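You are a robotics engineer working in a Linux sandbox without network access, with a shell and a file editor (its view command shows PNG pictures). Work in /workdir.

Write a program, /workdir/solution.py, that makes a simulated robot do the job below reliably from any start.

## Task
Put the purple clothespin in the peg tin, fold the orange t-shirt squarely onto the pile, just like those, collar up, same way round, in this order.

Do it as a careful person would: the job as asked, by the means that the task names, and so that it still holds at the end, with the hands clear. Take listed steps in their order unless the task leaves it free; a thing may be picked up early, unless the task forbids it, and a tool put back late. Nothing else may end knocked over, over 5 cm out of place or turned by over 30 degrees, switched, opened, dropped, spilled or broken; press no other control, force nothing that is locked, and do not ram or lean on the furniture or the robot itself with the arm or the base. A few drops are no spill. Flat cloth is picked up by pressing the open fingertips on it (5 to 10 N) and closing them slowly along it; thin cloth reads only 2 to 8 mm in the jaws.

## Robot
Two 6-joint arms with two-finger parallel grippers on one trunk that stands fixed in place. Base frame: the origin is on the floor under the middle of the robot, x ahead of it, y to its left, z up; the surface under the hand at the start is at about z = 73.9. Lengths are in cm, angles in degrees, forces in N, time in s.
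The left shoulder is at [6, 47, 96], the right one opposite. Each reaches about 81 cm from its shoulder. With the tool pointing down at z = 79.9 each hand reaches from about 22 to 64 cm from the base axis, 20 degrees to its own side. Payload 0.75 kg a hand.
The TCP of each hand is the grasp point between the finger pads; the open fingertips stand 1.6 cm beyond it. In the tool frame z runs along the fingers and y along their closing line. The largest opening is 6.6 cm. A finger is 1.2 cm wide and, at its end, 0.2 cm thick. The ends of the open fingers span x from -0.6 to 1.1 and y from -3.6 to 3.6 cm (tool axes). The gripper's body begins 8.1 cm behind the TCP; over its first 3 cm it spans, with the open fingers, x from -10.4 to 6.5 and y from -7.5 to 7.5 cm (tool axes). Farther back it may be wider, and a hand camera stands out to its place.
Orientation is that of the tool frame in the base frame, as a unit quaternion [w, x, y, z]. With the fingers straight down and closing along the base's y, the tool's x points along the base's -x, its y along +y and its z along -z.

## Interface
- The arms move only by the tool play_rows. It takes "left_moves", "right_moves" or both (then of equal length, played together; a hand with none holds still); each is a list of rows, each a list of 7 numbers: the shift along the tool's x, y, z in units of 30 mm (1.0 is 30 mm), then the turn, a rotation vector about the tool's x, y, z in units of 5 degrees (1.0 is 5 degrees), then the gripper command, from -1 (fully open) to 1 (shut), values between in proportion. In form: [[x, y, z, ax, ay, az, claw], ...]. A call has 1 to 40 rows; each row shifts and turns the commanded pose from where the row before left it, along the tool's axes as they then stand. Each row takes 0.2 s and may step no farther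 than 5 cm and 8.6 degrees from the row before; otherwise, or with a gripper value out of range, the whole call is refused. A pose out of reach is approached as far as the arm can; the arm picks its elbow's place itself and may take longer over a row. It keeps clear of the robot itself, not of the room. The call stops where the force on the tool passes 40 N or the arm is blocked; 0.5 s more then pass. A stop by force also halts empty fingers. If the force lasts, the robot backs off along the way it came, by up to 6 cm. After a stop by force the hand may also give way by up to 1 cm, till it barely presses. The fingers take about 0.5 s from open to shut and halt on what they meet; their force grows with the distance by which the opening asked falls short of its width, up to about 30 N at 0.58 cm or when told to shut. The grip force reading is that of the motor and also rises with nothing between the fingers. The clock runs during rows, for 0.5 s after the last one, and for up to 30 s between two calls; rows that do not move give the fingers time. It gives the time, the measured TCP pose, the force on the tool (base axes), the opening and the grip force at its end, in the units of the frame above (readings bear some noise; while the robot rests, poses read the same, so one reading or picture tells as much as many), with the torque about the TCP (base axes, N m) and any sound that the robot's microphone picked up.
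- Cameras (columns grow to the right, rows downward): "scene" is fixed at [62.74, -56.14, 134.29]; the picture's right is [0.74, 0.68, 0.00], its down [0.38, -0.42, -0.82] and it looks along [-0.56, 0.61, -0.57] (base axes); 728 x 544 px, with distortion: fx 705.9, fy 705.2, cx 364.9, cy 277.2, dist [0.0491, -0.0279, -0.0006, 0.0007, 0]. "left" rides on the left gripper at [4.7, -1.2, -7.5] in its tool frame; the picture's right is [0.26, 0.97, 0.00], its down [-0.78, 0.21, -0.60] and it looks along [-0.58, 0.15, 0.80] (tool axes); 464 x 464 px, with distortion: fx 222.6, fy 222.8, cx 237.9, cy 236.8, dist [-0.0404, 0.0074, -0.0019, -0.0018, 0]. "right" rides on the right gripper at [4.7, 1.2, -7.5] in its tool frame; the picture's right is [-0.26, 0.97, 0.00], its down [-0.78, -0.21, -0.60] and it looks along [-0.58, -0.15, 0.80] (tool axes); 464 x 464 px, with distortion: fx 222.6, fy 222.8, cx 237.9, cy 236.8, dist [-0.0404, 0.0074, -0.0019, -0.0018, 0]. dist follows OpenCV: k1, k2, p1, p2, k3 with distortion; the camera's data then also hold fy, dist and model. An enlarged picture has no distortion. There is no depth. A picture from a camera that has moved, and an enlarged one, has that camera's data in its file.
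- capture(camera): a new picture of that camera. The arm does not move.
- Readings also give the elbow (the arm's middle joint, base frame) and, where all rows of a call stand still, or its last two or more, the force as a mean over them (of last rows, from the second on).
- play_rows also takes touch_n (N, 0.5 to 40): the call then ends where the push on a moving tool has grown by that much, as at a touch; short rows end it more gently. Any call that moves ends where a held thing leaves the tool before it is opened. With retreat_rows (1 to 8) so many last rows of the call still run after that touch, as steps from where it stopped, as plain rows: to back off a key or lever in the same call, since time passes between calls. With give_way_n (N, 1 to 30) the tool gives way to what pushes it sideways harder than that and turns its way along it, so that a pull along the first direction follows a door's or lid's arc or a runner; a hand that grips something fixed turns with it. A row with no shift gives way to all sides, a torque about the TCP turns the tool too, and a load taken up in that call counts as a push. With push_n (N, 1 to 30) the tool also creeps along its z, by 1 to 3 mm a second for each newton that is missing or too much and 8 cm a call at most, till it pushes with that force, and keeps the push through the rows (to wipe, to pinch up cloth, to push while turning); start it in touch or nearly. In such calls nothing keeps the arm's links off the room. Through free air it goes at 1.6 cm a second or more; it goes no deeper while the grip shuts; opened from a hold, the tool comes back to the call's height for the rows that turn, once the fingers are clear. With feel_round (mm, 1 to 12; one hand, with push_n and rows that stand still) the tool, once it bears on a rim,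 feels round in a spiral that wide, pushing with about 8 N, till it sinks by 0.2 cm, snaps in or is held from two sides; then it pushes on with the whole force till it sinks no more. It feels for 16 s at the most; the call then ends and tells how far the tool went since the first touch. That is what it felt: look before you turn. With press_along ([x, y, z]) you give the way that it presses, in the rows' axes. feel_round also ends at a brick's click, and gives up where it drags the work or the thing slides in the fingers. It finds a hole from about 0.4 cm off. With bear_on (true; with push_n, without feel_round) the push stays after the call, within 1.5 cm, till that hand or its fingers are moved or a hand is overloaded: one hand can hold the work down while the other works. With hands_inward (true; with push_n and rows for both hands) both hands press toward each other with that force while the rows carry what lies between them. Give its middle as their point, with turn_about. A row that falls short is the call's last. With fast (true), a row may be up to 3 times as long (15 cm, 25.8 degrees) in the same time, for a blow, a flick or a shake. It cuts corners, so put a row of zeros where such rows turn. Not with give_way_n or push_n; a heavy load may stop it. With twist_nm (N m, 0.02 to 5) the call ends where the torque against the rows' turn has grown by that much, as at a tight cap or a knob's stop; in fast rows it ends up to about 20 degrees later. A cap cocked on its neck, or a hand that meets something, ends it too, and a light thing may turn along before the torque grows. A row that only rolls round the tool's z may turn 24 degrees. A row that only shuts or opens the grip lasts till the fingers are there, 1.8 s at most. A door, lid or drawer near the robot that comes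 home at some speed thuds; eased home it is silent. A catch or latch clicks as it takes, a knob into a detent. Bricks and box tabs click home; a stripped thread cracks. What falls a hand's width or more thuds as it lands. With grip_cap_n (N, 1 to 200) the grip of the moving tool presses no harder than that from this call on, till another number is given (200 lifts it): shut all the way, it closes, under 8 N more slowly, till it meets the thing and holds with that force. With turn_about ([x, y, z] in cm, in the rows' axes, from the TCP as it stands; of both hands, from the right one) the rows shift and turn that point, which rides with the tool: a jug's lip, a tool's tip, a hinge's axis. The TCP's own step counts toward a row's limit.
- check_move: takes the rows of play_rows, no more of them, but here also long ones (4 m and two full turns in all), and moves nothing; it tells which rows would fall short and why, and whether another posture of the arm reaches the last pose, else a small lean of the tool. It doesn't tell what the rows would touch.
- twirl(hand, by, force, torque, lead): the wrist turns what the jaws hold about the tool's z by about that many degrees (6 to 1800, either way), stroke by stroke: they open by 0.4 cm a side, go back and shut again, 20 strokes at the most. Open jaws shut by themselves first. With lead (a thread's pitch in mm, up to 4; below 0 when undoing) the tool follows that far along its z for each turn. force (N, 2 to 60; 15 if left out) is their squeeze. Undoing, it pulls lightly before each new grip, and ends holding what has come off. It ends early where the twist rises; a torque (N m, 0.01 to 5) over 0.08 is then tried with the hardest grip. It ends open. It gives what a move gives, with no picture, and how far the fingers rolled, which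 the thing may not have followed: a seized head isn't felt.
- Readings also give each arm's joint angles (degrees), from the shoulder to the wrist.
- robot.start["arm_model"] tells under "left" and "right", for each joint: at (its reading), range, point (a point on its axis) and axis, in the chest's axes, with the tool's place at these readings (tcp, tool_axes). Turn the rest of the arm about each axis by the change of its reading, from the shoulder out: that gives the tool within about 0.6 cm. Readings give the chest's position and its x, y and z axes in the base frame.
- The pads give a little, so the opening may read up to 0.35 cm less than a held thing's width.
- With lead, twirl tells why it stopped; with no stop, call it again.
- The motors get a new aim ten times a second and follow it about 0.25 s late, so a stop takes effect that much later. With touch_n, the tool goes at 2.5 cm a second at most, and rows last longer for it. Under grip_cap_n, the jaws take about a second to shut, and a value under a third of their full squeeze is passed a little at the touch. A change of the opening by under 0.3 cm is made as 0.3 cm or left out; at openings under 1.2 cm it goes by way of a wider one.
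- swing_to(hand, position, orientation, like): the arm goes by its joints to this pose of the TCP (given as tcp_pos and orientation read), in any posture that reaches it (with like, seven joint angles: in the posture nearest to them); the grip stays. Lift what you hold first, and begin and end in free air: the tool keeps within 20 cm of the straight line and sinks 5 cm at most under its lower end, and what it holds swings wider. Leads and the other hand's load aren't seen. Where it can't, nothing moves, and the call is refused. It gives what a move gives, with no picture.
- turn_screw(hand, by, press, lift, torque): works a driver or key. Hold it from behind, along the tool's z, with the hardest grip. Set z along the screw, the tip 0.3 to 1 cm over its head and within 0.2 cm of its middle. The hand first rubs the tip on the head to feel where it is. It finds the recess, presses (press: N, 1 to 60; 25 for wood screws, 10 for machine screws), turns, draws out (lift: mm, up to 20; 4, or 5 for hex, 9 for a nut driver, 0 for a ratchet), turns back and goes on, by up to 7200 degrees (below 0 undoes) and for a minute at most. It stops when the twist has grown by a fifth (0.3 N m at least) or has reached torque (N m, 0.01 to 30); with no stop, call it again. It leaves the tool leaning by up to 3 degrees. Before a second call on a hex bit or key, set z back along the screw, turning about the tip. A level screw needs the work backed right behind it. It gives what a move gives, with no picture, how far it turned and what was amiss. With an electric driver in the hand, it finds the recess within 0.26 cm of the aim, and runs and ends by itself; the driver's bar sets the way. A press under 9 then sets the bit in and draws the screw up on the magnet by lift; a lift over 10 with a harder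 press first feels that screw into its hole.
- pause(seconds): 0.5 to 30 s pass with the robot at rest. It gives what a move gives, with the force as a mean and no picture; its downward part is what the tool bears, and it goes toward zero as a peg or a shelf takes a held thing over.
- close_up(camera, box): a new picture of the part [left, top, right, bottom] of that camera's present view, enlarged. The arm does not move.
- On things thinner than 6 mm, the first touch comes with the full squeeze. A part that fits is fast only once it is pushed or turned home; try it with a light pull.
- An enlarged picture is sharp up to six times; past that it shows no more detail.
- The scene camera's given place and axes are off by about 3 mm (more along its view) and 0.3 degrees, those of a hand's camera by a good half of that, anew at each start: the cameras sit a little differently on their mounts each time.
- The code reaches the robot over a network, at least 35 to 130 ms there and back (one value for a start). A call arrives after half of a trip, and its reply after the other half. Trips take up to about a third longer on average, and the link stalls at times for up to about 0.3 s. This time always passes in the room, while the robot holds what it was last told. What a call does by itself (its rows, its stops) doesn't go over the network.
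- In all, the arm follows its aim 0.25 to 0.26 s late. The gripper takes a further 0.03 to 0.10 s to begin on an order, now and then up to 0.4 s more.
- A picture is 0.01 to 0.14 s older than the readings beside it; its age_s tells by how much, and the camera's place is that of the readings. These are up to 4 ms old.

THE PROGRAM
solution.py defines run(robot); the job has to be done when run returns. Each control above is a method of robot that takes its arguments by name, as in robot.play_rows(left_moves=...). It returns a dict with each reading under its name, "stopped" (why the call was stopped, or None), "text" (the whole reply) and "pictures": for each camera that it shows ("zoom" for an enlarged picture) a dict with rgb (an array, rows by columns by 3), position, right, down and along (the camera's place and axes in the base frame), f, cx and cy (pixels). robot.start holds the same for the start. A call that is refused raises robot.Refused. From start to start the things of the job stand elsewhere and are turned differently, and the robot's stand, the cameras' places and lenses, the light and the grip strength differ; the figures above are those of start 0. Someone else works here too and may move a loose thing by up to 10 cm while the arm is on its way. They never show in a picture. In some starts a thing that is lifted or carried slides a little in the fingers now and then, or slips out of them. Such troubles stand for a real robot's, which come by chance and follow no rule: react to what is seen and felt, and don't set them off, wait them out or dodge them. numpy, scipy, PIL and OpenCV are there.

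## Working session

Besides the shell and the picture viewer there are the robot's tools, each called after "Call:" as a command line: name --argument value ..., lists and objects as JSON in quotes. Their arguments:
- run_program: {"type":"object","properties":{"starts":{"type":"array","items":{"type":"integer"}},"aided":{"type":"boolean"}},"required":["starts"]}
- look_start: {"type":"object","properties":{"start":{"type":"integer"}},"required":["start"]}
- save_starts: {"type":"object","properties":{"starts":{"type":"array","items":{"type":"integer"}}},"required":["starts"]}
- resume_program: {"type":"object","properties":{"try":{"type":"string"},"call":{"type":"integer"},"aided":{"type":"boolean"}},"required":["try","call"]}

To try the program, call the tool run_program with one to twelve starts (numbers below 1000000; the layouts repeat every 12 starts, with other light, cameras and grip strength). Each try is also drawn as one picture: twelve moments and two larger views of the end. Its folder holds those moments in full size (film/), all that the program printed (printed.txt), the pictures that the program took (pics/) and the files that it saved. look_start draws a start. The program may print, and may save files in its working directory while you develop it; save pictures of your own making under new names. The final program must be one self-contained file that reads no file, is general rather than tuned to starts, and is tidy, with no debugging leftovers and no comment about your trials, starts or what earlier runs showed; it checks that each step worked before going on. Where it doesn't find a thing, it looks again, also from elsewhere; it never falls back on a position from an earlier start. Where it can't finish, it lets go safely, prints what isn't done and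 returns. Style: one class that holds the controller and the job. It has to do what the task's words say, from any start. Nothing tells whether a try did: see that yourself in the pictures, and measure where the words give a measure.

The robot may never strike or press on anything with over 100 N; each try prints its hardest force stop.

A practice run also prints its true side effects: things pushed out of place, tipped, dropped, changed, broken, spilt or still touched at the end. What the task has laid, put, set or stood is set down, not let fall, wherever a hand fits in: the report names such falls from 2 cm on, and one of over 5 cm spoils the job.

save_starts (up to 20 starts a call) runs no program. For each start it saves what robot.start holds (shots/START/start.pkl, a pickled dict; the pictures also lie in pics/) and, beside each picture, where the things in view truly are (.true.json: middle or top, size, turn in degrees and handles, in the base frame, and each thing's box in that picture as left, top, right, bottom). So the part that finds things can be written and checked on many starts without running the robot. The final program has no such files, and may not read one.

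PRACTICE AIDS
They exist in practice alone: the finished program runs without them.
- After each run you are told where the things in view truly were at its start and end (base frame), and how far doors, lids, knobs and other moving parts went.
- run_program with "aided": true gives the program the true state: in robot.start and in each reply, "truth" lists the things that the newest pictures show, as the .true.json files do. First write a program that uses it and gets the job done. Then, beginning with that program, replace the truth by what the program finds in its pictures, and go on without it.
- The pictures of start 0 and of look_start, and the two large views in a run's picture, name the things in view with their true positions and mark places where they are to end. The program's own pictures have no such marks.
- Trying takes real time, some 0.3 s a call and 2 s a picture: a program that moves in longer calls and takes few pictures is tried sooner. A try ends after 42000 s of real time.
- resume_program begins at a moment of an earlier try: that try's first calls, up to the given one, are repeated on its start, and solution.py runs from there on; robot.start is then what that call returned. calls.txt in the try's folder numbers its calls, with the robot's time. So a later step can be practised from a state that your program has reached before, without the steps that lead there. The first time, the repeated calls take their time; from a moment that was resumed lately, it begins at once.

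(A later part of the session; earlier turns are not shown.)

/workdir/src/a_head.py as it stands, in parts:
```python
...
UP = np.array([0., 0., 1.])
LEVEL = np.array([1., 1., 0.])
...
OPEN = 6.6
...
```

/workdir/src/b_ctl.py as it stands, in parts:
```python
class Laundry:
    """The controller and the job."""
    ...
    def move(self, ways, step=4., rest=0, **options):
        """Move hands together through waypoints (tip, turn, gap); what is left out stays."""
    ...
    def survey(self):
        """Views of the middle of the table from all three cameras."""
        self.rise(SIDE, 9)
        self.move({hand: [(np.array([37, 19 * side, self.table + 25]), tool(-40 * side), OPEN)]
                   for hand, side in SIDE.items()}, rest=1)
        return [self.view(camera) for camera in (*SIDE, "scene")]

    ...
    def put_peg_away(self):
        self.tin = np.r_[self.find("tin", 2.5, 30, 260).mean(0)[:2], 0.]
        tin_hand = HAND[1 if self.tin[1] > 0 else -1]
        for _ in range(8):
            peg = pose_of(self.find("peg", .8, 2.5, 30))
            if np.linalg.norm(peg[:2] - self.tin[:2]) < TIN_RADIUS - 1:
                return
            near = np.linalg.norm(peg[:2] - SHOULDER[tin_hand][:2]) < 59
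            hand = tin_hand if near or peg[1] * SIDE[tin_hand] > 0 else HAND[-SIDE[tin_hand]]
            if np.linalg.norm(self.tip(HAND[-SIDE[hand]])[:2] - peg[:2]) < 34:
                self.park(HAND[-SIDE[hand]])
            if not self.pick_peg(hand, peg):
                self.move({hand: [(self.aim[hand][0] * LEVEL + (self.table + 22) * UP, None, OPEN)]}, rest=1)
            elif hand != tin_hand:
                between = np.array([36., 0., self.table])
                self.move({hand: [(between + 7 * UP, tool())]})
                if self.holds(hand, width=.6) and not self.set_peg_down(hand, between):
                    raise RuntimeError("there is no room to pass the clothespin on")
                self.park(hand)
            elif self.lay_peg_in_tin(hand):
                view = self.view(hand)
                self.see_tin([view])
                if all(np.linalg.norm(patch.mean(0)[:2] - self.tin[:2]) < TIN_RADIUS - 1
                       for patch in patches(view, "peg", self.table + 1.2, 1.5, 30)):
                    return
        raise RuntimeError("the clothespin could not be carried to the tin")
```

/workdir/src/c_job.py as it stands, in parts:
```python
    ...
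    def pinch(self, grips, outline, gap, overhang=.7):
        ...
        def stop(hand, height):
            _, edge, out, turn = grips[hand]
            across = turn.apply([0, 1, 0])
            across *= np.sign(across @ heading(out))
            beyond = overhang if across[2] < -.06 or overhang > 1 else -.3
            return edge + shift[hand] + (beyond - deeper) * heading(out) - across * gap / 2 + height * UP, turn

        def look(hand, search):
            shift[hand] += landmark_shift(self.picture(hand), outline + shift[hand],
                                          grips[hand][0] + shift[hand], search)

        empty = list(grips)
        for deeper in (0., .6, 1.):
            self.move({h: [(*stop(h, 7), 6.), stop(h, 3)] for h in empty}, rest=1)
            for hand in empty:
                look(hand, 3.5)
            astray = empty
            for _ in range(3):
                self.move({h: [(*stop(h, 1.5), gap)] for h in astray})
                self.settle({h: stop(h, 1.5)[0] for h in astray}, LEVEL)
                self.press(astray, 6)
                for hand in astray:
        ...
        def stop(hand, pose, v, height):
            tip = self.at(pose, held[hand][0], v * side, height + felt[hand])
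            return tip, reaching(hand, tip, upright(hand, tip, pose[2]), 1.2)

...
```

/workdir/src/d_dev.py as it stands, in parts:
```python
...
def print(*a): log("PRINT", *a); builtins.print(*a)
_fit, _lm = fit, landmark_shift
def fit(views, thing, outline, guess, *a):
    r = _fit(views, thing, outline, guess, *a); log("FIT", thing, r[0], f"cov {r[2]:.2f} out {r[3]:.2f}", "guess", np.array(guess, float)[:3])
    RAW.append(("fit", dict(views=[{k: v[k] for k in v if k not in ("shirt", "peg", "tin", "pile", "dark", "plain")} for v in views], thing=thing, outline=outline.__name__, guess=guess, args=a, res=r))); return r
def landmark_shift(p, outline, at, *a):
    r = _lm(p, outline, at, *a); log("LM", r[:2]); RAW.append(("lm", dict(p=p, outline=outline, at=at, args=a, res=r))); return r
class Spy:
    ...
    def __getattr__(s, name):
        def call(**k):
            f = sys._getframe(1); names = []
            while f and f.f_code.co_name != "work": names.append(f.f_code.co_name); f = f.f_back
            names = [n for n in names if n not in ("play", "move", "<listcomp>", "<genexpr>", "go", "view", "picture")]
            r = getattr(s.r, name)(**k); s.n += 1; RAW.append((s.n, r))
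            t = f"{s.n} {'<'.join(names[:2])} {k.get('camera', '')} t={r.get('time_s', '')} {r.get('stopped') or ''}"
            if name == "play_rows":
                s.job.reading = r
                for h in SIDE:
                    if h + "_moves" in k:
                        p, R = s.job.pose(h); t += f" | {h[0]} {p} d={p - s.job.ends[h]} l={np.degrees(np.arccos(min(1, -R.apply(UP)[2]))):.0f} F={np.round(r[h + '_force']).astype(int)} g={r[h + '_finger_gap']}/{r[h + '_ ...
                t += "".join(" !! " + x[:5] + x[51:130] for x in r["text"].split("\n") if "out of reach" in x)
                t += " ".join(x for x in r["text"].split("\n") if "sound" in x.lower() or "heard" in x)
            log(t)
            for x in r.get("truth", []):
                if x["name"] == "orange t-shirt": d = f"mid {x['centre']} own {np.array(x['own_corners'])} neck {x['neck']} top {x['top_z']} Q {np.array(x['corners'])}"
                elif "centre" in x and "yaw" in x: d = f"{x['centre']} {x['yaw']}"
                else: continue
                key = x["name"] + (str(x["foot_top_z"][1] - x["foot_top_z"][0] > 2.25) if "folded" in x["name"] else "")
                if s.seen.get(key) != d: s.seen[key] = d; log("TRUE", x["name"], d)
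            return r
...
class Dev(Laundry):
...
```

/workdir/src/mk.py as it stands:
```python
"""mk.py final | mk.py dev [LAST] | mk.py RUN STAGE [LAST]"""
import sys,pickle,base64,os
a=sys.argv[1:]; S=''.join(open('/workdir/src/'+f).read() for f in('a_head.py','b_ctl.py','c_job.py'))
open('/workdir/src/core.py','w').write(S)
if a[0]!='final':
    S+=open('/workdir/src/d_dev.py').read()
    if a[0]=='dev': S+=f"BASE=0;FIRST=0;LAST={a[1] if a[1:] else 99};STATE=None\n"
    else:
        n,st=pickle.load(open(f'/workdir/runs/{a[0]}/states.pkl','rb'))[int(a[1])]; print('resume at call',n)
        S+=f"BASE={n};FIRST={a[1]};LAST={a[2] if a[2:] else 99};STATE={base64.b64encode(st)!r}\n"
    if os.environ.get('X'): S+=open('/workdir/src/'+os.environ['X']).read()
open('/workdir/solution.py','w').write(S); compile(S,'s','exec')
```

```bash
cd /workdir; du -sh runs/024_start7/*; cat > src/x_dry.py <<'EOF'
Dev.holds = lambda s, *h, **k: True
_sp = Laundry.see_pile
def see_pile(s): s.pile = np.array([48.7, -42.5, -3, 21.4, 18.9])
Dev.see_pile = see_pile
def see_flat(s): s.survey(); s.shirt = np.array([19.9, .7, -1.])
Dev.see_flat_shirt = see_flat
def see_shirt(s, guess, views=None): s.shirt = np.array(guess, float); views or s.survey(); return True
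Dev.see_shirt = see_shirt
def see_packet(s, guess, views=None): s.packet = np.array(guess, float); return True
Dev.see_packet = see_packet
def peg(s): s.tin = np.array([25, -35., 0])
Dev.put_peg_away = peg
landmark_shift = lambda *a: np.zeros(3)
EOF
X=x_dry.py python3 src/mk.py dev; time python3 dev/fake.py 7; grep -v "^[0-9]* \(press\|look\|settle\)" /tmp/log.txt | cut -c1-200 | head -120
```

```text
4.0K	runs/024_start7/calls.txt
2.7M	runs/024_start7/film
1020K	runs/024_start7/film.png
11M	runs/024_start7/log.pkl
4.0K	runs/024_start7/log.txt
5.2M	runs/024_start7/pics
0	runs/024_start7/printed.txt
28K	runs/024_start7/solution.py
STAGE 0 peg call 0 table 73.9 squint w=0
STAGE 1 fold_first_side call 0 table 73.9 squint w=0
1 find<fold_first_side scene t=
2 find<fold_first_side left t=
3 find<fold_first_side right t=
4 survey<see_flat t=0.0 | l [37. 19. 98.9] d=[0. 0. 0.] l=0 F=[0 0 0] g=6.6/0 | r [ 37. -19. 98.9] d=[0. 0. 0.] l=0 F=[0 0 0] g=6.6/0
TRUE purple clothespin [34.4, 32.3, 73.5] 114.0
TRUE orange t-shirt mid [43.0, 0.4, 73.3] own [[ 19.7 -16. 73.2] [ 20.1 17.3 73.3] [ 54.8 25.5 73.3] [ 54.2 -25. 73.3]] neck [63.3, 0.2, 73.2] top 73.9 Q [[ 19.7 -16. 73.2] [ 54.2 -25. 73.3] [ 54.8 25
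TRUE peg tin [26.0, -37.4, 75.1] -103.0
TRUE folded child t-shirt [48.7, -42.5, 76.2] -93.0
TRUE folded child t-shirt [48.5, -42.4, 74.0] -95.0
5 survey<see_flat left t=
6 survey<see_flat right t=
7 survey<see_flat scene t=
8 slide<fold_side t=0.0 | l [48.4 12.2 75.7] d=[0. 0. 0.] l=0 F=[0 0 0] g=1.3000000000000003/0
10 slide<fold_side t=0.0 | l [52.9 22.2 75.7] d=[0. 0. 0.] l=0 F=[0 0 3] g=1.3000000000000003/0
11 rise<survey t=0.0 | l [52.9 22.2 82.9] d=[0. 0. 0.] l=0 F=[0 0 0] g=1.3000000000000003/0
12 survey<see_shirt t=0.0 | l [37. 19. 98.9] d=[0. 0. 0.] l=0 F=[0 0 0] g=6.6/0 | r [ 37. -19. 98.9] d=[0. 0. 0.] l=0 F=[0 0 0] g=6.6/0
13 survey<see_shirt left t=
14 survey<see_shirt right t=
15 survey<see_shirt scene t=
16 pinch<lay_side_over t=0.0 | l [25.5 -5.7 77. ] d=[ 0. -0. 0.] l=7 F=[0 0 0] g=6.0/0 | r [ 57.6 -15. 77.2] d=[0. 0. 0.] l=18 F=[0 0 0] g=6.0/0
19 pinch<lay_side_over t=0.0 | l [25.5 -5.7 75.5] d=[ 0. -0. 0.] l=7 F=[0 0 0] g=3.3/0 | r [ 57.6 -15. 75.7] d=[0. 0. 0.] l=18 F=[0 0 0] g=3.3/0
23 pinch<lay_side_over t=0.0 | l [25.5 -5.7 75.5] d=[ 0. -0. 0.] l=7 F=[0 0 6] g=0.3/0 | r [ 57.6 -15. 75.7] d=[0. 0. 0.] l=18 F=[0 0 6] g=0.3/0
24 pinch<lay_side_over t=0.0 | l [25.5 -5.7 77.9] d=[ 0. -0. 0.] l=7 F=[0 0 0] g=0.3/0 | r [ 57.6 -15. 78.1] d=[0. 0. 0.] l=18 F=[0 0 0] g=0.3/0
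25 lay_side_over<fold_side t=0.0 | l [ 26. -23.1 79. ] d=[ 0. -0. 0.] l=44 F=[0 0 0] g=0.3/0 | r [ 57.8 -29.8 83.7] d=[ 0. -0. 0.] l=15 F=[0 0 0] g=0.3/0
26 lay_side_over<fold_side t=0.0 | l [ 26. -11.9 76.9] d=[ 0. -0. 0.] l=11 F=[0 0 0] g=0.3/0 | r [57.8 -5.1 76.9] d=[0. 0. 0.] l=25 F=[0 0 0] g=0.3/0
27 let_go<lay_side_over t=0.0 | l [26. -8.7 80.9] d=[ 0. -0. 0.] l=11 F=[0 0 0] g=1.3000000000000003/0 | r [57.8 -1.9 80.9] d=[0. 0. 0.] l=28 F=[0 0 0] g=1.3000000000000003/0
28 rise<survey t=0.0 | l [26. -8.7 82.9] d=[ 0. -0. 0.] l=11 F=[0 0 0] g=1.3000000000000003/0 | r [57.8 -1.9 82.9] d=[0. 0. 0.] l=28 F=[0 0 0] g=1.3000000000000003/0
29 survey<fold_side t=0.0 | l [37. 19. 98.9] d=[0. 0. 0.] l=0 F=[0 0 0] g=6.6/0 | r [ 37. -19. 98.9] d=[0. 0. 0.] l=0 F=[0 0 0] g=6.6/0
30 survey<fold_side left t=
31 survey<fold_side right t=
32 survey<fold_side scene t=
STAGE 2 fold_second_side call 32 table 73.9 squint w=0
33 pinch<lay_side_over t=0.0 | l [58. 15.4 77.2] d=[0. 0. 0.] l=18 F=[0 0 0] g=6.0/0 | r [25.8 5.7 77. ] d=[0. 0. 0.] l=5 F=[0 0 0] g=6.0/0
36 pinch<lay_side_over t=0.0 | l [58. 15.4 75.7] d=[0. 0. 0.] l=18 F=[0 0 0] g=3.3/0 | r [25.8 5.7 75.5] d=[0. 0. 0.] l=5 F=[0 0 0] g=3.3/0
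40 pinch<lay_side_over t=0.0 | l [58. 15.4 75.7] d=[0. 0. 0.] l=18 F=[0 0 6] g=0.3/0 | r [25.8 5.7 75.5] d=[0. 0. 0.] l=5 F=[0 0 6] g=0.3/0
41 pinch<lay_side_over t=0.0 | l [58. 15.4 78.1] d=[0. 0. 0.] l=18 F=[0 0 0] g=0.3/0 | r [25.8 5.7 77.9] d=[0. 0. 0.] l=5 F=[0 0 0] g=0.3/0
42 lay_side_over<fold_side t=0.0 | l [53.3 21.8 83.7] d=[0. 0. 0.] l=15 F=[0 0 0] g=0.3/0 | r [21.5 15.1 79. ] d=[0. 0. 0.] l=32 F=[0 0 0] g=0.3/0
43 lay_side_over<fold_side t=0.0 | l [53.3 -2.9 76.9] d=[0. 0. 0.] l=32 F=[0 0 0] g=0.3/0 | r [21.5 3.9 76.9] d=[0. 0. 0.] l=27 F=[0 0 0] g=0.3/0
44 let_go<lay_side_over t=0.0 | l [53.3 -6.1 80.9] d=[ 0. -0. 0.] l=37 F=[0 0 0] g=1.3000000000000003/0 | r [21.5 0.7 80.9] d=[0. 0. 0.] l=27 F=[0 0 0] g=1.3000000000000003/0
45 rise<survey t=0.0 | l [53.3 -6.1 82.9] d=[ 0. -0. 0.] l=37 F=[0 0 0] g=1.3000000000000003/0 | r [21.5 0.7 82.9] d=[0. 0. 0.] l=27 F=[0 0 0] g=1.3000000000000003/0
46 survey<fold_side t=0.0 | l [37. 19. 98.9] d=[0. 0. 0.] l=0 F=[0 0 0] g=6.6/0 | r [ 37. -19. 98.9] d=[0. 0. 0.] l=0 F=[0 0 0] g=6.6/0
47 survey<fold_side left t=
48 survey<fold_side right t=
49 survey<fold_side scene t=
STAGE 3 fold_in_half call 49 table 73.9 squint w=0
50 pinch<lay_collar_over t=0.0 | l [62. 7.8 77.2] d=[0. 0. 0.] l=34 F=[0 0 0] g=6.0/0 | r [62. -5.9 77.1] d=[0. 0. 0.] l=39 F=[0 0 0] g=6.0/0
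53 pinch<lay_collar_over t=0.0 | l [62. 7.8 75.7] d=[0. 0. 0.] l=34 F=[0 0 0] g=3.6/0 | r [62. -5.9 75.6] d=[0. 0. 0.] l=39 F=[0 0 0] g=3.6/0
57 pinch<lay_collar_over t=0.0 | l [62. 7.8 75.7] d=[0. 0. 0.] l=34 F=[0 0 6] g=0.3/0 | r [62. -5.9 75.6] d=[0. 0. 0.] l=39 F=[0 0 6] g=0.3/0
58 pinch<lay_collar_over t=0.0 | l [62. 7.8 78.1] d=[0. 0. 0.] l=34 F=[0 0 0] g=0.3/0 | r [62. -5.9 78. ] d=[0. 0. 0.] l=39 F=[0 0 0] g=0.3/0
59 carry<lay_collar_over t=0.0 | l [35. 7.8 83.4] d=[ 0. -0. 0.] l=33 F=[0 0 0] g=0.3/0 | r [35. -5.8 83.4] d=[ 0. -0. 0.] l=33 F=[0 0 0] g=0.3/0
60 lay_collar_over<fold_in_half right t=
61 lay_collar_over<fold_in_half left t=
62 carry<lay_collar_over t=0.0 | l [24.7 7.8 77.6] d=[ 0. -0. 0.] l=37 F=[0 0 0] g=0.3/0 | r [24.7 -5.8 77.6] d=[-0. -0. 0.] l=37 F=[0 0 0] g=0.3/0
63 let_go<lay_collar_over t=0.0 | l [22.3 9.1 81.6] d=[ 0. -0. 0.] l=37 F=[0 0 0] g=1.5999999999999999/0 | r [22.3 -7.1 81.6] d=[-0. -0. 0.] l=37 F=[0 0 0] g=1.5999999999999999/0
64 rise<survey t=0.0 | l [22.3 9.1 82.9] d=[ 0. -0. 0.] l=37 F=[0 0 0] g=1.5999999999999999/0 | r [22.3 -7.1 82.9] d=[-0. -0. 0.] l=37 F=[0 0 0] g=1.5999999999999999/0
65 survey<fold_in_half t=0.0 | l [37. 19. 98.9] d=[ 0. -0. 0.] l=0 F=[0 0 0] g=6.6/0 | r [ 37. -19. 98.9] d=[ 0. -0. 0.] l=0 F=[0 0 0] g=6.6/0
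66 survey<fold_in_half left t=
67 survey<fold_in_half right t=
68 survey<fold_in_half scene t=
STAGE 4 turn_packet call 68 table 73.9 squint w=1
69 pinch<tow_round t=0.0 | l [44.5 1. 76.9] d=[ 0. -0. 0.] l=8 F=[0 0 0] g=6.0/0
71 pinch<tow_round t=0.0 | l [44.5 1. 75.4] d=[ 0. -0. 0.] l=8 F=[0 0 0] g=4.6/0
74 pinch<tow_round t=0.0 | l [44.5 1. 75.4] d=[ 0. -0. 0.] l=8 F=[0 0 6] g=0.3/0
75 pinch<tow_round t=0.0 | l [44.5 1. 77.8] d=[ 0. -0. 0.] l=8 F=[0 0 0] g=0.3/0
76 tow_round<turn_packet t=0.0 | l [36. 20.5 76.9] d=[ 2.3 10.5 0. ] l=0 F=[0 0 0] g=0.3/0
77 tow_round<turn_packet t=0.0 | l [33.7 10. 76.9] d=[0. 0. 0.] l=0 F=[0 0 0] g=0.3/0
78 let_go<tow_round t=0.0 | l [31.5 9.4 80.9] d=[0. 0. 0.] l=0 F=[0 0 0] g=2.0/0
79 rise<park t=0.0 | l [31.5 9.4 83.9] d=[0. 0. 0.] l=0 F=[0 0 0] g=2.0/0
80 park<turn_packet t=0.0 | l [36. 38. 99.9] d=[0. 0. 0.] l=0 F=[0 0 0] g=6.6/0
STAGE 5 stack_packet call 82 table 73.9 squint w=1
83 scoop<stack_packet t=0.0 | r [43.9 3.6 77.6] d=[-0. 0. 0.] l=40 F=[0 0 0] g=6.0/0
85 scoop<stack_packet t=0.0 | r [42.5 8.7 77.6] d=[-0. 0. 0.] l=40 F=[0 0 3] g=6.0/0
86 scoop<stack_packet t=0.0 | r [43.1 6.9 76. ] d=[-0. 0. 0.] l=40 F=[0 0 0] g=0.3/0
87 tow_onto_pile<stack_packet t=0.0 | r [ 48.9 -43. 84.7] d=[0.9 4.4 5.2] l=3 F=[0 0 0] g=0.3/0
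88 tow_onto_pile<stack_packet t=0.0 | r [ 48. -47.5 79.5] d=[-0. 0. 0.] l=3 F=[0 0 0] g=0.3/0
89 tow_onto_pile<stack_packet t=0.0 | r [ 47.9 -49.5 86.5] d=[-0. 0. 0.] l=3 F=[0 0 0] g=5.0/0
STAGE 6 check_pile call 89 table 73.9 squint w=1
90 rise<look_down t=0.0 | r [ 47.9 -49.5 89.9] d=[-0. 0. 0.] l=3 F=[0 0 0] g=5.0/0
FIT shirt [ 48.7 -42.5 -3. 21.4 18.9] cov 0.00 out 0.00 guess [ 48.7 -42.5 -3. ]
real	0m1.145s
user	0m1.157s
sys	0m0.107s
```

```bash
cd /workdir; python3 - <<'EOF'
s=open('src/d_dev.py').read()
s=s.replace('''_fit, _lm = fit, landmark_shift
''','''_fit, _lm = fit, landmark_shift
def slim(v): return {k: (cv2.imencode(".jpg", v[k], [1, 97, cv2.IMWRITE_JPEG_SAMPLING_FACTOR, 0x111111])[1] if k == "rgb" else v[k]) for k in v if k not in ("shirt", "peg", "tin", "pile", "dark", "plain")}
''')
s=s.replace('''views=[{k: v[k] for k in v if k not in ("shirt", "peg", "tin", "pile", "dark", "plain")} for v in views]''','views=[slim(v) for v in views]')
s=s.replace("dict(p=p, outline","dict(p=slim(p), outline")
s=s.replace("RAW.append((s.n, r))","RAW.append((s.n, {a: b for a, b in r.items() if a != 'pictures'} | ({'pic': slim(r['pictures'][k['camera']])} if name == 'capture' else {})))")
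open('src/d_dev.py','w').write(s)
s=open('src/b_ctl.py').read()
s=s.replace('''self.move({hand: [(self.aim[hand][0] * LEVEL + (self.table + 22) * UP, None, OPEN)]}, rest=1)''','''self.move({hand: [(self.aim[hand][0] * LEVEL + (self.table + 22) * UP, None, OPEN)]}, rest=1)''')
open('src/b_ctl.py','w').write(s)
s=open('src/c_job.py').read()
s=s.replace('''self.move({h: [(*stop(h, 7), 6.), stop(h, 3)] for h in empty}, rest=1)''','''self.move({h: [(*stop(h, 7), 6.), stop(h, 3)] for h in empty}, rest=1, grip_cap_n=200)''')
open('src/c_job.py','w').write(s)
EOF
X=x_dry.py python3 src/mk.py dev; python3 dev/fake.py 7; tail -2 /tmp/log.txt;  python3 src/mk.py dev; (sleep 200; ps aux --sort=-rss | head -8 | cut -c1-200; free -m) > /tmp/ps.txt 2>&1 &
```

```text
92 look_down<check_pile right t=
FIT shirt [ 48.7 -42.5 -3. 21.4 18.9] cov 0.00 out 0.00 guess [ 48.7 -42.5 -3. ]
```

Call:
run_program --starts '[0,1,2,3,5,7]' --aided true

```text
start 0: the program ran to its end; ended at 153 s after 143 calls; force stops 0; side effects: none; picture: runs/025_start0/film.png
truly, at the start (base frame, cm): purple clothespin middle [25.2, 35.2, 74.3], turned -132.0 degrees; peg tin top [24.5, -24.8, 74.3], turned -178.0 degrees; orange t-shirt middle [44.4, 4.1, 74.1], its own corners (two of the hem, then the upper outer ends) [[22.8, -14.5, 74.0], [19.8, 18.6, 74.1], [53.5, 30.3, 74.1], [58.1, -19.9, 74.2]], the middle of its top edge [64.6, 6.0, 74.0], 100% lying open; peg tin middle [24.5, -24.8, 75.9], turned -88.0 degrees; clothespin jaw middle [24.6, 35.6, 74.3], turned to -0.0 degrees (shut 0.0, open 14.0); folded child t-shirt middle [48.1, -40.1, 77.0], turned -72.0 degrees; folded child t-shirt middle [47.9, -39.2, 74.9], turned -75.0 degrees
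truly, at the end (base frame, cm): purple clothespin middle [25.2, 35.2, 74.3], turned -132.0 degrees; peg tin top [24.5, -24.8, 74.3], turned -178.0 degrees; orange t-shirt middle [44.4, 4.1, 74.1], its own corners (two of the hem, then the upper outer ends) [[22.8, -14.5, 74.0], [19.8, 18.6, 74.1], [53.5, 30.3, 74.1], [58.1, -19.9, 74.2]], the middle of its top edge [64.6, 6.0, 74.0], 100% lying open; clothespin jaw middle [24.6, 35.6, 74.3], turned to -0.0 degrees (shut 0.0, open 14.0); peg tin middle [24.5, -24.8, 75.9], turned -88.0 degrees; folded child t-shirt middle [48.1, -40.1, 77.0], turned -72.0 degrees; folded child t-shirt middle [47.9, -39.2, 74.9], turned -75.0 degrees
truly, parts that move: clothespin jaw turns from 0 (shut) to 14 (open) degrees: -0 at the start, -0 to -0 on the way, -0 at the end
Stopped because the clothespin could not be carried to the tin. Not done: putting the clothespin in the tin; folding in the t-shirt's first side; folding in its second side; folding it in half; turning it the pile's way round; laying it on the pile; squaring it with the pile

start 1: the program ran to its end; ended at 255 s after 186 calls; force stops 0; side effects: none; picture: runs/025_start1/film.png
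truly, at the start (base frame, cm): purple clothespin middle [29.1, 24.8, 74.3], turned 60.0 degrees; peg tin top [26.7, -49.7, 74.3], turned -179.0 degrees; orange t-shirt middle [46.8, -11.0, 74.1], its own corners (two of the hem, then the upper outer ends) [[22.4, -25.9, 74.0], [24.9, 7.3, 74.1], [60.1, 13.3, 74.1], [56.4, -37.1, 74.1]], the middle of its top edge [67.0, -12.5, 74.0], 100% lying open; folded child t-shirt middle [50.0, -51.2, 77.0], turned -111.0 degrees; folded child t-shirt middle [49.9, -50.8, 74.8], turned -113.0 degrees; peg tin middle [26.7, -49.7, 75.9], turned -89.0 degrees; clothespin jaw middle [29.9, 24.5, 74.3], turned to -0.0 degrees (shut 0.0, open 14.0)
truly, at the end (base frame, cm): purple clothespin middle [26.9, -49.9, 74.7], turned -175.0 degrees; peg tin top [26.7, -49.7, 74.3], turned -179.0 degrees; orange t-shirt middle [49.5, -47.4, 78.9], its own corners (two of the hem, then the upper outer ends) [[59.8, -48.9, 79.7], [58.2, -49.1, 79.9], [42.0, -55.3, 78.3], [54.4, -45.2, 78.9]], the middle of its top edge [59.3, -50.0, 79.9], 28% lying open; folded child t-shirt middle [50.0, -51.4, 77.0], turned -110.0 degrees; folded child t-shirt middle [49.9, -50.8, 74.8], turned -113.0 degrees; peg tin middle [26.7, -49.7, 75.9], turned -89.0 degrees; clothespin jaw middle [26.7, -49.1, 74.7], turned to -0.0 degrees (shut 0.0, open 14.0); rag carton middle [59.8, -83.2, 79.8], turned -89.0 degrees
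truly, parts that move: clothespin jaw turns from 0 (shut) to 14 (open) degrees: -0 at the start, -0 to -0 on the way, -0 at the end

start 2: the program ran to its end; ended at 349 s after 341 calls; force stops 0; side effects: none; picture: runs/025_start2/film.png
truly, at the start (base frame, cm): purple clothespin middle [38.0, 25.7, 75.4], turned -161.0 degrees; peg tin top [33.8, -42.2, 75.4], turned 170.0 degrees; orange t-shirt middle [47.2, -10.3, 75.2], its own corners (two of the hem, then the upper outer ends) [[22.8, -25.1, 75.1], [25.5, 8.1, 75.2], [60.6, 13.9, 75.3], [56.6, -36.4, 75.3]], the middle of its top edge [67.4, -12.0, 75.1], 100% lying open; peg tin middle [33.8, -42.2, 77.0], turned -100.0 degrees; clothespin jaw middle [37.7, 26.4, 75.4], turned to -0.0 degrees (shut 0.0, open 14.0); folded child t-shirt middle [55.9, -51.4, 78.1], turned -122.0 degrees; folded child t-shirt middle [55.8, -50.5, 76.0], turned -125.0 degrees
truly, at the end (base frame, cm): purple clothespin middle [33.4, -40.9, 75.8], turned -176.0 degrees; peg tin top [33.8, -42.2, 75.4], turned 170.0 degrees; orange t-shirt middle [44.2, -6.4, 75.9], its own corners (two of the hem, then the upper outer ends) [[25.2, -11.2, 76.6], [29.8, -12.4, 76.6], [47.0, 17.1, 75.7], [55.6, -2.6, 76.5]], the middle of its top edge [61.7, -4.5, 75.1], 55% lying open; peg tin middle [33.8, -42.2, 77.0], turned -100.0 degrees; clothespin jaw middle [33.4, -41.7, 75.8], turned to -0.0 degrees (shut 0.0, open 14.0); folded child t-shirt middle [55.9, -51.4, 78.1], turned -122.0 degrees
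truly, parts that move: clothespin jaw turns from 0 (shut) to 14 (open) degrees: -0 at the start, -0 to -0 on the way, -0 at the end
Stopped because a side of the t-shirt does not lie folded in. Not done: folding in its second side; folding it in half; turning it the pile's way round; laying it on the pile; squaring it with the pile

start 3: the program ran to its end; ended at 236 s after 178 calls; force stops 0; side effects: none; picture: runs/025_start3/film.png
truly, at the start (base frame, cm): purple clothespin middle [31.1, 38.0, 74.9], turned 16.0 degrees; peg tin top [30.7, -22.7, 74.9], turned 176.0 degrees; orange t-shirt middle [48.1, 8.2, 74.7], its own corners (two of the hem, then the upper outer ends) [[25.9, -9.7, 74.6], [24.0, 23.5, 74.7], [58.1, 34.1, 74.7], [61.0, -16.3, 74.7]], the middle of its top edge [68.3, 9.4, 74.6], 100% lying open; clothespin jaw middle [31.4, 37.2, 74.9], turned to -0.0 degrees (shut 0.0, open 14.0); peg tin middle [30.7, -22.7, 76.4], turned -94.0 degrees
truly, at the end (base frame, cm): purple clothespin middle [30.2, -22.9, 75.3], turned 2.0 degrees; peg tin top [30.6, -23.4, 74.9], turned 176.0 degrees; orange t-shirt middle [52.9, -34.6, 79.8], its own corners (two of the hem, then the upper outer ends) [[62.9, -31.6, 80.1], [62.3, -34.5, 80.0], [51.4, -43.4, 79.9], [48.9, -28.0, 77.5]], the middle of its top edge [63.3, -32.4, 80.2], 27% lying open; folded child t-shirt middle [56.4, -37.0, 77.6], turned -71.0 degrees; folded child t-shirt middle [56.0, -35.3, 75.4], turned -76.0 degrees; peg tin middle [30.6, -23.4, 76.4], turned -94.0 degrees; clothespin jaw middle [30.3, -23.7, 75.3], turned to -0.0 degrees (shut 0.0, open 14.0); rag carton middle [70.5, -61.6, 80.4], turned -82.0 degrees
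truly, parts that move: clothespin jaw turns from 0 (shut) to 14 (open) degrees: -0 at the start, -0 to -0 on the way, -0 at the end

start 5: the program ran to its end; ended at 151 s after 143 calls; force stops 0; side effects: none; picture: runs/025_start5/film.png
truly, at the start (base frame, cm): purple clothespin middle [26.3, 36.7, 74.4], turned -52.0 degrees; peg tin top [33.4, -22.3, 74.3], turned -174.0 degrees; orange t-shirt middle [49.7, 8.4, 74.1], its own corners (two of the hem, then the upper outer ends) [[28.3, -10.5, 74.1], [25.0, 22.7, 74.1], [58.6, 34.6, 74.2], [63.6, -15.6, 74.2]], the middle of its top edge [69.8, 10.4, 74.0], 100% lying open; peg tin middle [33.4, -22.3, 75.9], turned -84.0 degrees; clothespin jaw middle [25.8, 36.1, 74.4], turned to -0.0 degrees (shut 0.0, open 14.0); folded child t-shirt middle [56.6, -28.0, 77.0], turned -86.0 degrees; folded child t-shirt middle [56.4, -27.9, 74.9], turned -89.0 degrees
truly, at the end (base frame, cm): purple clothespin middle [26.3, 36.7, 74.4], turned -52.0 degrees; peg tin top [33.4, -22.3, 74.3], turned -174.0 degrees; orange t-shirt middle [49.7, 8.4, 74.1], its own corners (two of the hem, then the upper outer ends) [[28.3, -10.5, 74.1], [25.0, 22.7, 74.1], [58.6, 34.6, 74.2], [63.6, -15.6, 74.2]], the middle of its top edge [69.8, 10.4, 74.0], 100% lying open; peg tin middle [33.4, -22.3, 75.9], turned -84.0 degrees; clothespin jaw middle [25.8, 36.1, 74.4], turned to -0.0 degrees (shut 0.0, open 14.0); folded child t-shirt middle [56.6, -28.0, 77.0], turned -86.0 degrees; folded child t-shirt middle [56.4, -27.9, 74.9], turned -89.0 degrees
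truly, parts that move: clothespin jaw turns from 0 (shut) to 14 (open) degrees: -0 at the start, -0 to -0 on the way, -0 at the end
Stopped because the clothespin could not be carried to the tin. Not done: putting the clothespin in the tin; folding in the t-shirt's first side; folding in its second side; folding it in half; turning it the pile's way round; laying it on the pile; squaring it with the pile

start 7: the program ran to its end; ended at 149 s after 142 calls; force stops 0; side effects: none; picture: runs/025_start7/film.png
truly, at the start (base frame, cm): purple clothespin middle [34.4, 32.3, 73.5], turned 114.0 degrees; peg tin top [26.0, -37.4, 73.5], turned 167.0 degrees; orange t-shirt middle [43.0, 0.4, 73.3], its own corners (two of the hem, then the upper outer ends) [[19.7, -16.0, 73.2], [20.1, 17.3, 73.3], [54.8, 25.5, 73.3], [54.2, -25.0, 73.3]], the middle of its top edge [63.3, 0.2, 73.2], 100% lying open; peg tin middle [26.0, -37.4, 75.1], turned -103.0 degrees; folded child t-shirt middle [48.7, -42.5, 76.2], turned -93.0 degrees; folded child t-shirt middle [48.5, -42.4, 74.0], turned -95.0 degrees; clothespin jaw middle [35.1, 32.8, 73.5], turned to -0.0 degrees (shut 0.0, open 14.0)
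truly, at the end (base frame, cm): purple clothespin middle [37.2, 24.3, 73.5], turned 115.0 degrees; peg tin top [26.0, -37.4, 73.5], turned 167.0 degrees; orange t-shirt middle [43.0, 0.4, 73.3], its own corners (two of the hem, then the upper outer ends) [[19.7, -16.0, 73.2], [20.1, 17.3, 73.3], [54.8, 25.5, 73.3], [54.2, -25.0, 73.3]], the middle of its top edge [63.3, 0.2, 73.2], 100% lying open; clothespin jaw middle [37.9, 24.8, 73.5], turned to -0.0 degrees (shut 0.0, open 14.0); peg tin middle [26.0, -37.4, 75.1], turned -103.0 degrees; folded child t-shirt middle [48.7, -42.5, 76.2], turned -93.0 degrees; folded child t-shirt middle [48.5, -42.4, 74.0], turned -95.0 degrees; mending carton middle [63.0, 56.7, 79.0], turned -95.0 degrees
truly, parts that move: clothespin jaw turns from 0 (shut) to 14 (open) degrees: -0 at the start, -0 to -0 on the way, -0 at the end
Stopped because the clothespin could not be carried to the tin. Not done: putting the clothespin in the tin; folding in the t-shirt's first side; folding in its second side; folding it in half; turning it the pile's way round; laying it on the pile; squaring it with the pile
```

```bash
cd /workdir; cat /tmp/ps.txt; grep -v "^TRUE" runs/025_start0/log.txt | head -24 | cut -c1-200; grep STAGE runs/025_start1/log.txt
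```

```text
USER       PID %CPU %MEM    VSZ   RSS TTY      STAT START   TIME COMMAND
root         1  0.3  0.3  69116 16020 ?        S<Ll 00:06   0:51 /process_api --firecracker-init --addr 0.0.0.0:2024 --max-ws-buffer-size 32768 --block-local-connections --log-vsock-port 5002 --contro
               total        used        free      shared  buff/cache   available
Mem:            3984         563        3207          13         439        3421
Swap:              0           0           0
STAGE 0 put_peg_away call 0 table 73.9 squint w=0
1 find<put_peg_away scene t=
2 find<put_peg_away left t=
3 find<put_peg_away right t=
4 find<put_peg_away scene t=
5 find<put_peg_away left t=
6 find<put_peg_away right t=
7 pick_peg<put_peg_away t=2.8 | l [25.3 35.3 84. ] d=[ 0. -0.2 0.1] l=8 F=[ 1 -1 0] g=6.59/0
8 pick_peg<put_peg_away left t=
9 pick_peg<put_peg_away t=4.0 | l [25.2 35.5 78.1] d=[ 0.4 -0.4 0.2] l=10 F=[ 0 -1 1] g=6.59/0
10 pick_peg<put_peg_away left t=
11 pick_peg<put_peg_away t=5.4 | l [25.3 35.4 76.7] d=[ 0.4 -0.4 0.3] l=10 F=[ 1 -1 2] g=4.21/0
12 settle<pick_peg t=6.2 | l [24.9 35.8 76.5] d=[ 0.4 -0.5 0.1] l=10 F=[0 0 1] g=4.21/0
13 press<pick_peg t=7.8 | l [25. 35.7 76.4] d=[ 0.5 -0.5 -0. ] l=10 F=[ 0 -1 1] g=4.21/0
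14 press<pick_peg t=9.0 | l [25. 35.8 76.2] d=[ 0.5 -0.5 -0.2] l=10 F=[ 0 -1 1] g=4.21/0
15 press<pick_peg t=10.1 | l [25. 35.8 76. ] d=[ 0.5 -0.5 -0.2] l=10 F=[ 1 -1 1] g=4.21/0
16 press<pick_peg t=11.3 | l [25. 35.8 75.8] d=[ 0.5 -0.5 -0.2] l=10 F=[1 0 2] g=4.21/0
17 press<pick_peg t=12.5 | l [25. 35.8 75.6] d=[ 0.5 -0.5 -0.2] l=10 F=[0 0 1] g=4.21/0
18 press<pick_peg t=13.7 | l [25. 35.8 75.4] d=[ 0.5 -0.5 -0.2] l=10 F=[0 0 0] g=4.21/0
19 pick_peg<put_peg_away t=17.5 | l [24.8 36. 75.5] d=[ 0.3 -0.3 -0.4] l=10 F=[ 1 0 -2] g=0.0/0
20 rise<pick_peg t=18.7 | l [24.2 36.2 83.6] d=[-0.3 -0. -0.5] l=11 F=[ 0 0 -1] g=0.0/0
21 put_peg_away t=20.3 | l [24.1 36.2 96.3] d=[-0.4 0. -0.8] l=11 F=[ 1 0 -2] g=6.59/0
22 find<put_peg_away scene t=
23 find<put_peg_away left t=
STAGE 0 put_peg_away call 0 table 73.9 squint w=0
STAGE 1 fold_first_side call 57 table 74.13 squint w=159
STAGE 2 fold_second_side call 97 table 74.13 squint [ 2.6 -2.9 -0.5] [-1.5 1.7 -1.3] w=434
STAGE 3 fold_in_half call 119 table 74.13 squint [ 2.6 -2.9 -0.5] [-1.5 1.7 -1.3] w=701
STAGE 4 turn_packet call 149 table 74.13 squint [ 2.6 -2.9 -0.5] [-1.5 1.7 -1.3] w=1020
STAGE 5 stack_packet call 173 table 74.13 squint [ 2.6 -2.9 -0.5] [-1.5 1.7 -1.3] w=1290
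STAGE 6 check_pile call 183 table 74.13 squint [ 2.6 -2.9 -0.5] [-1.5 1.7 -1.3] w=1448
```

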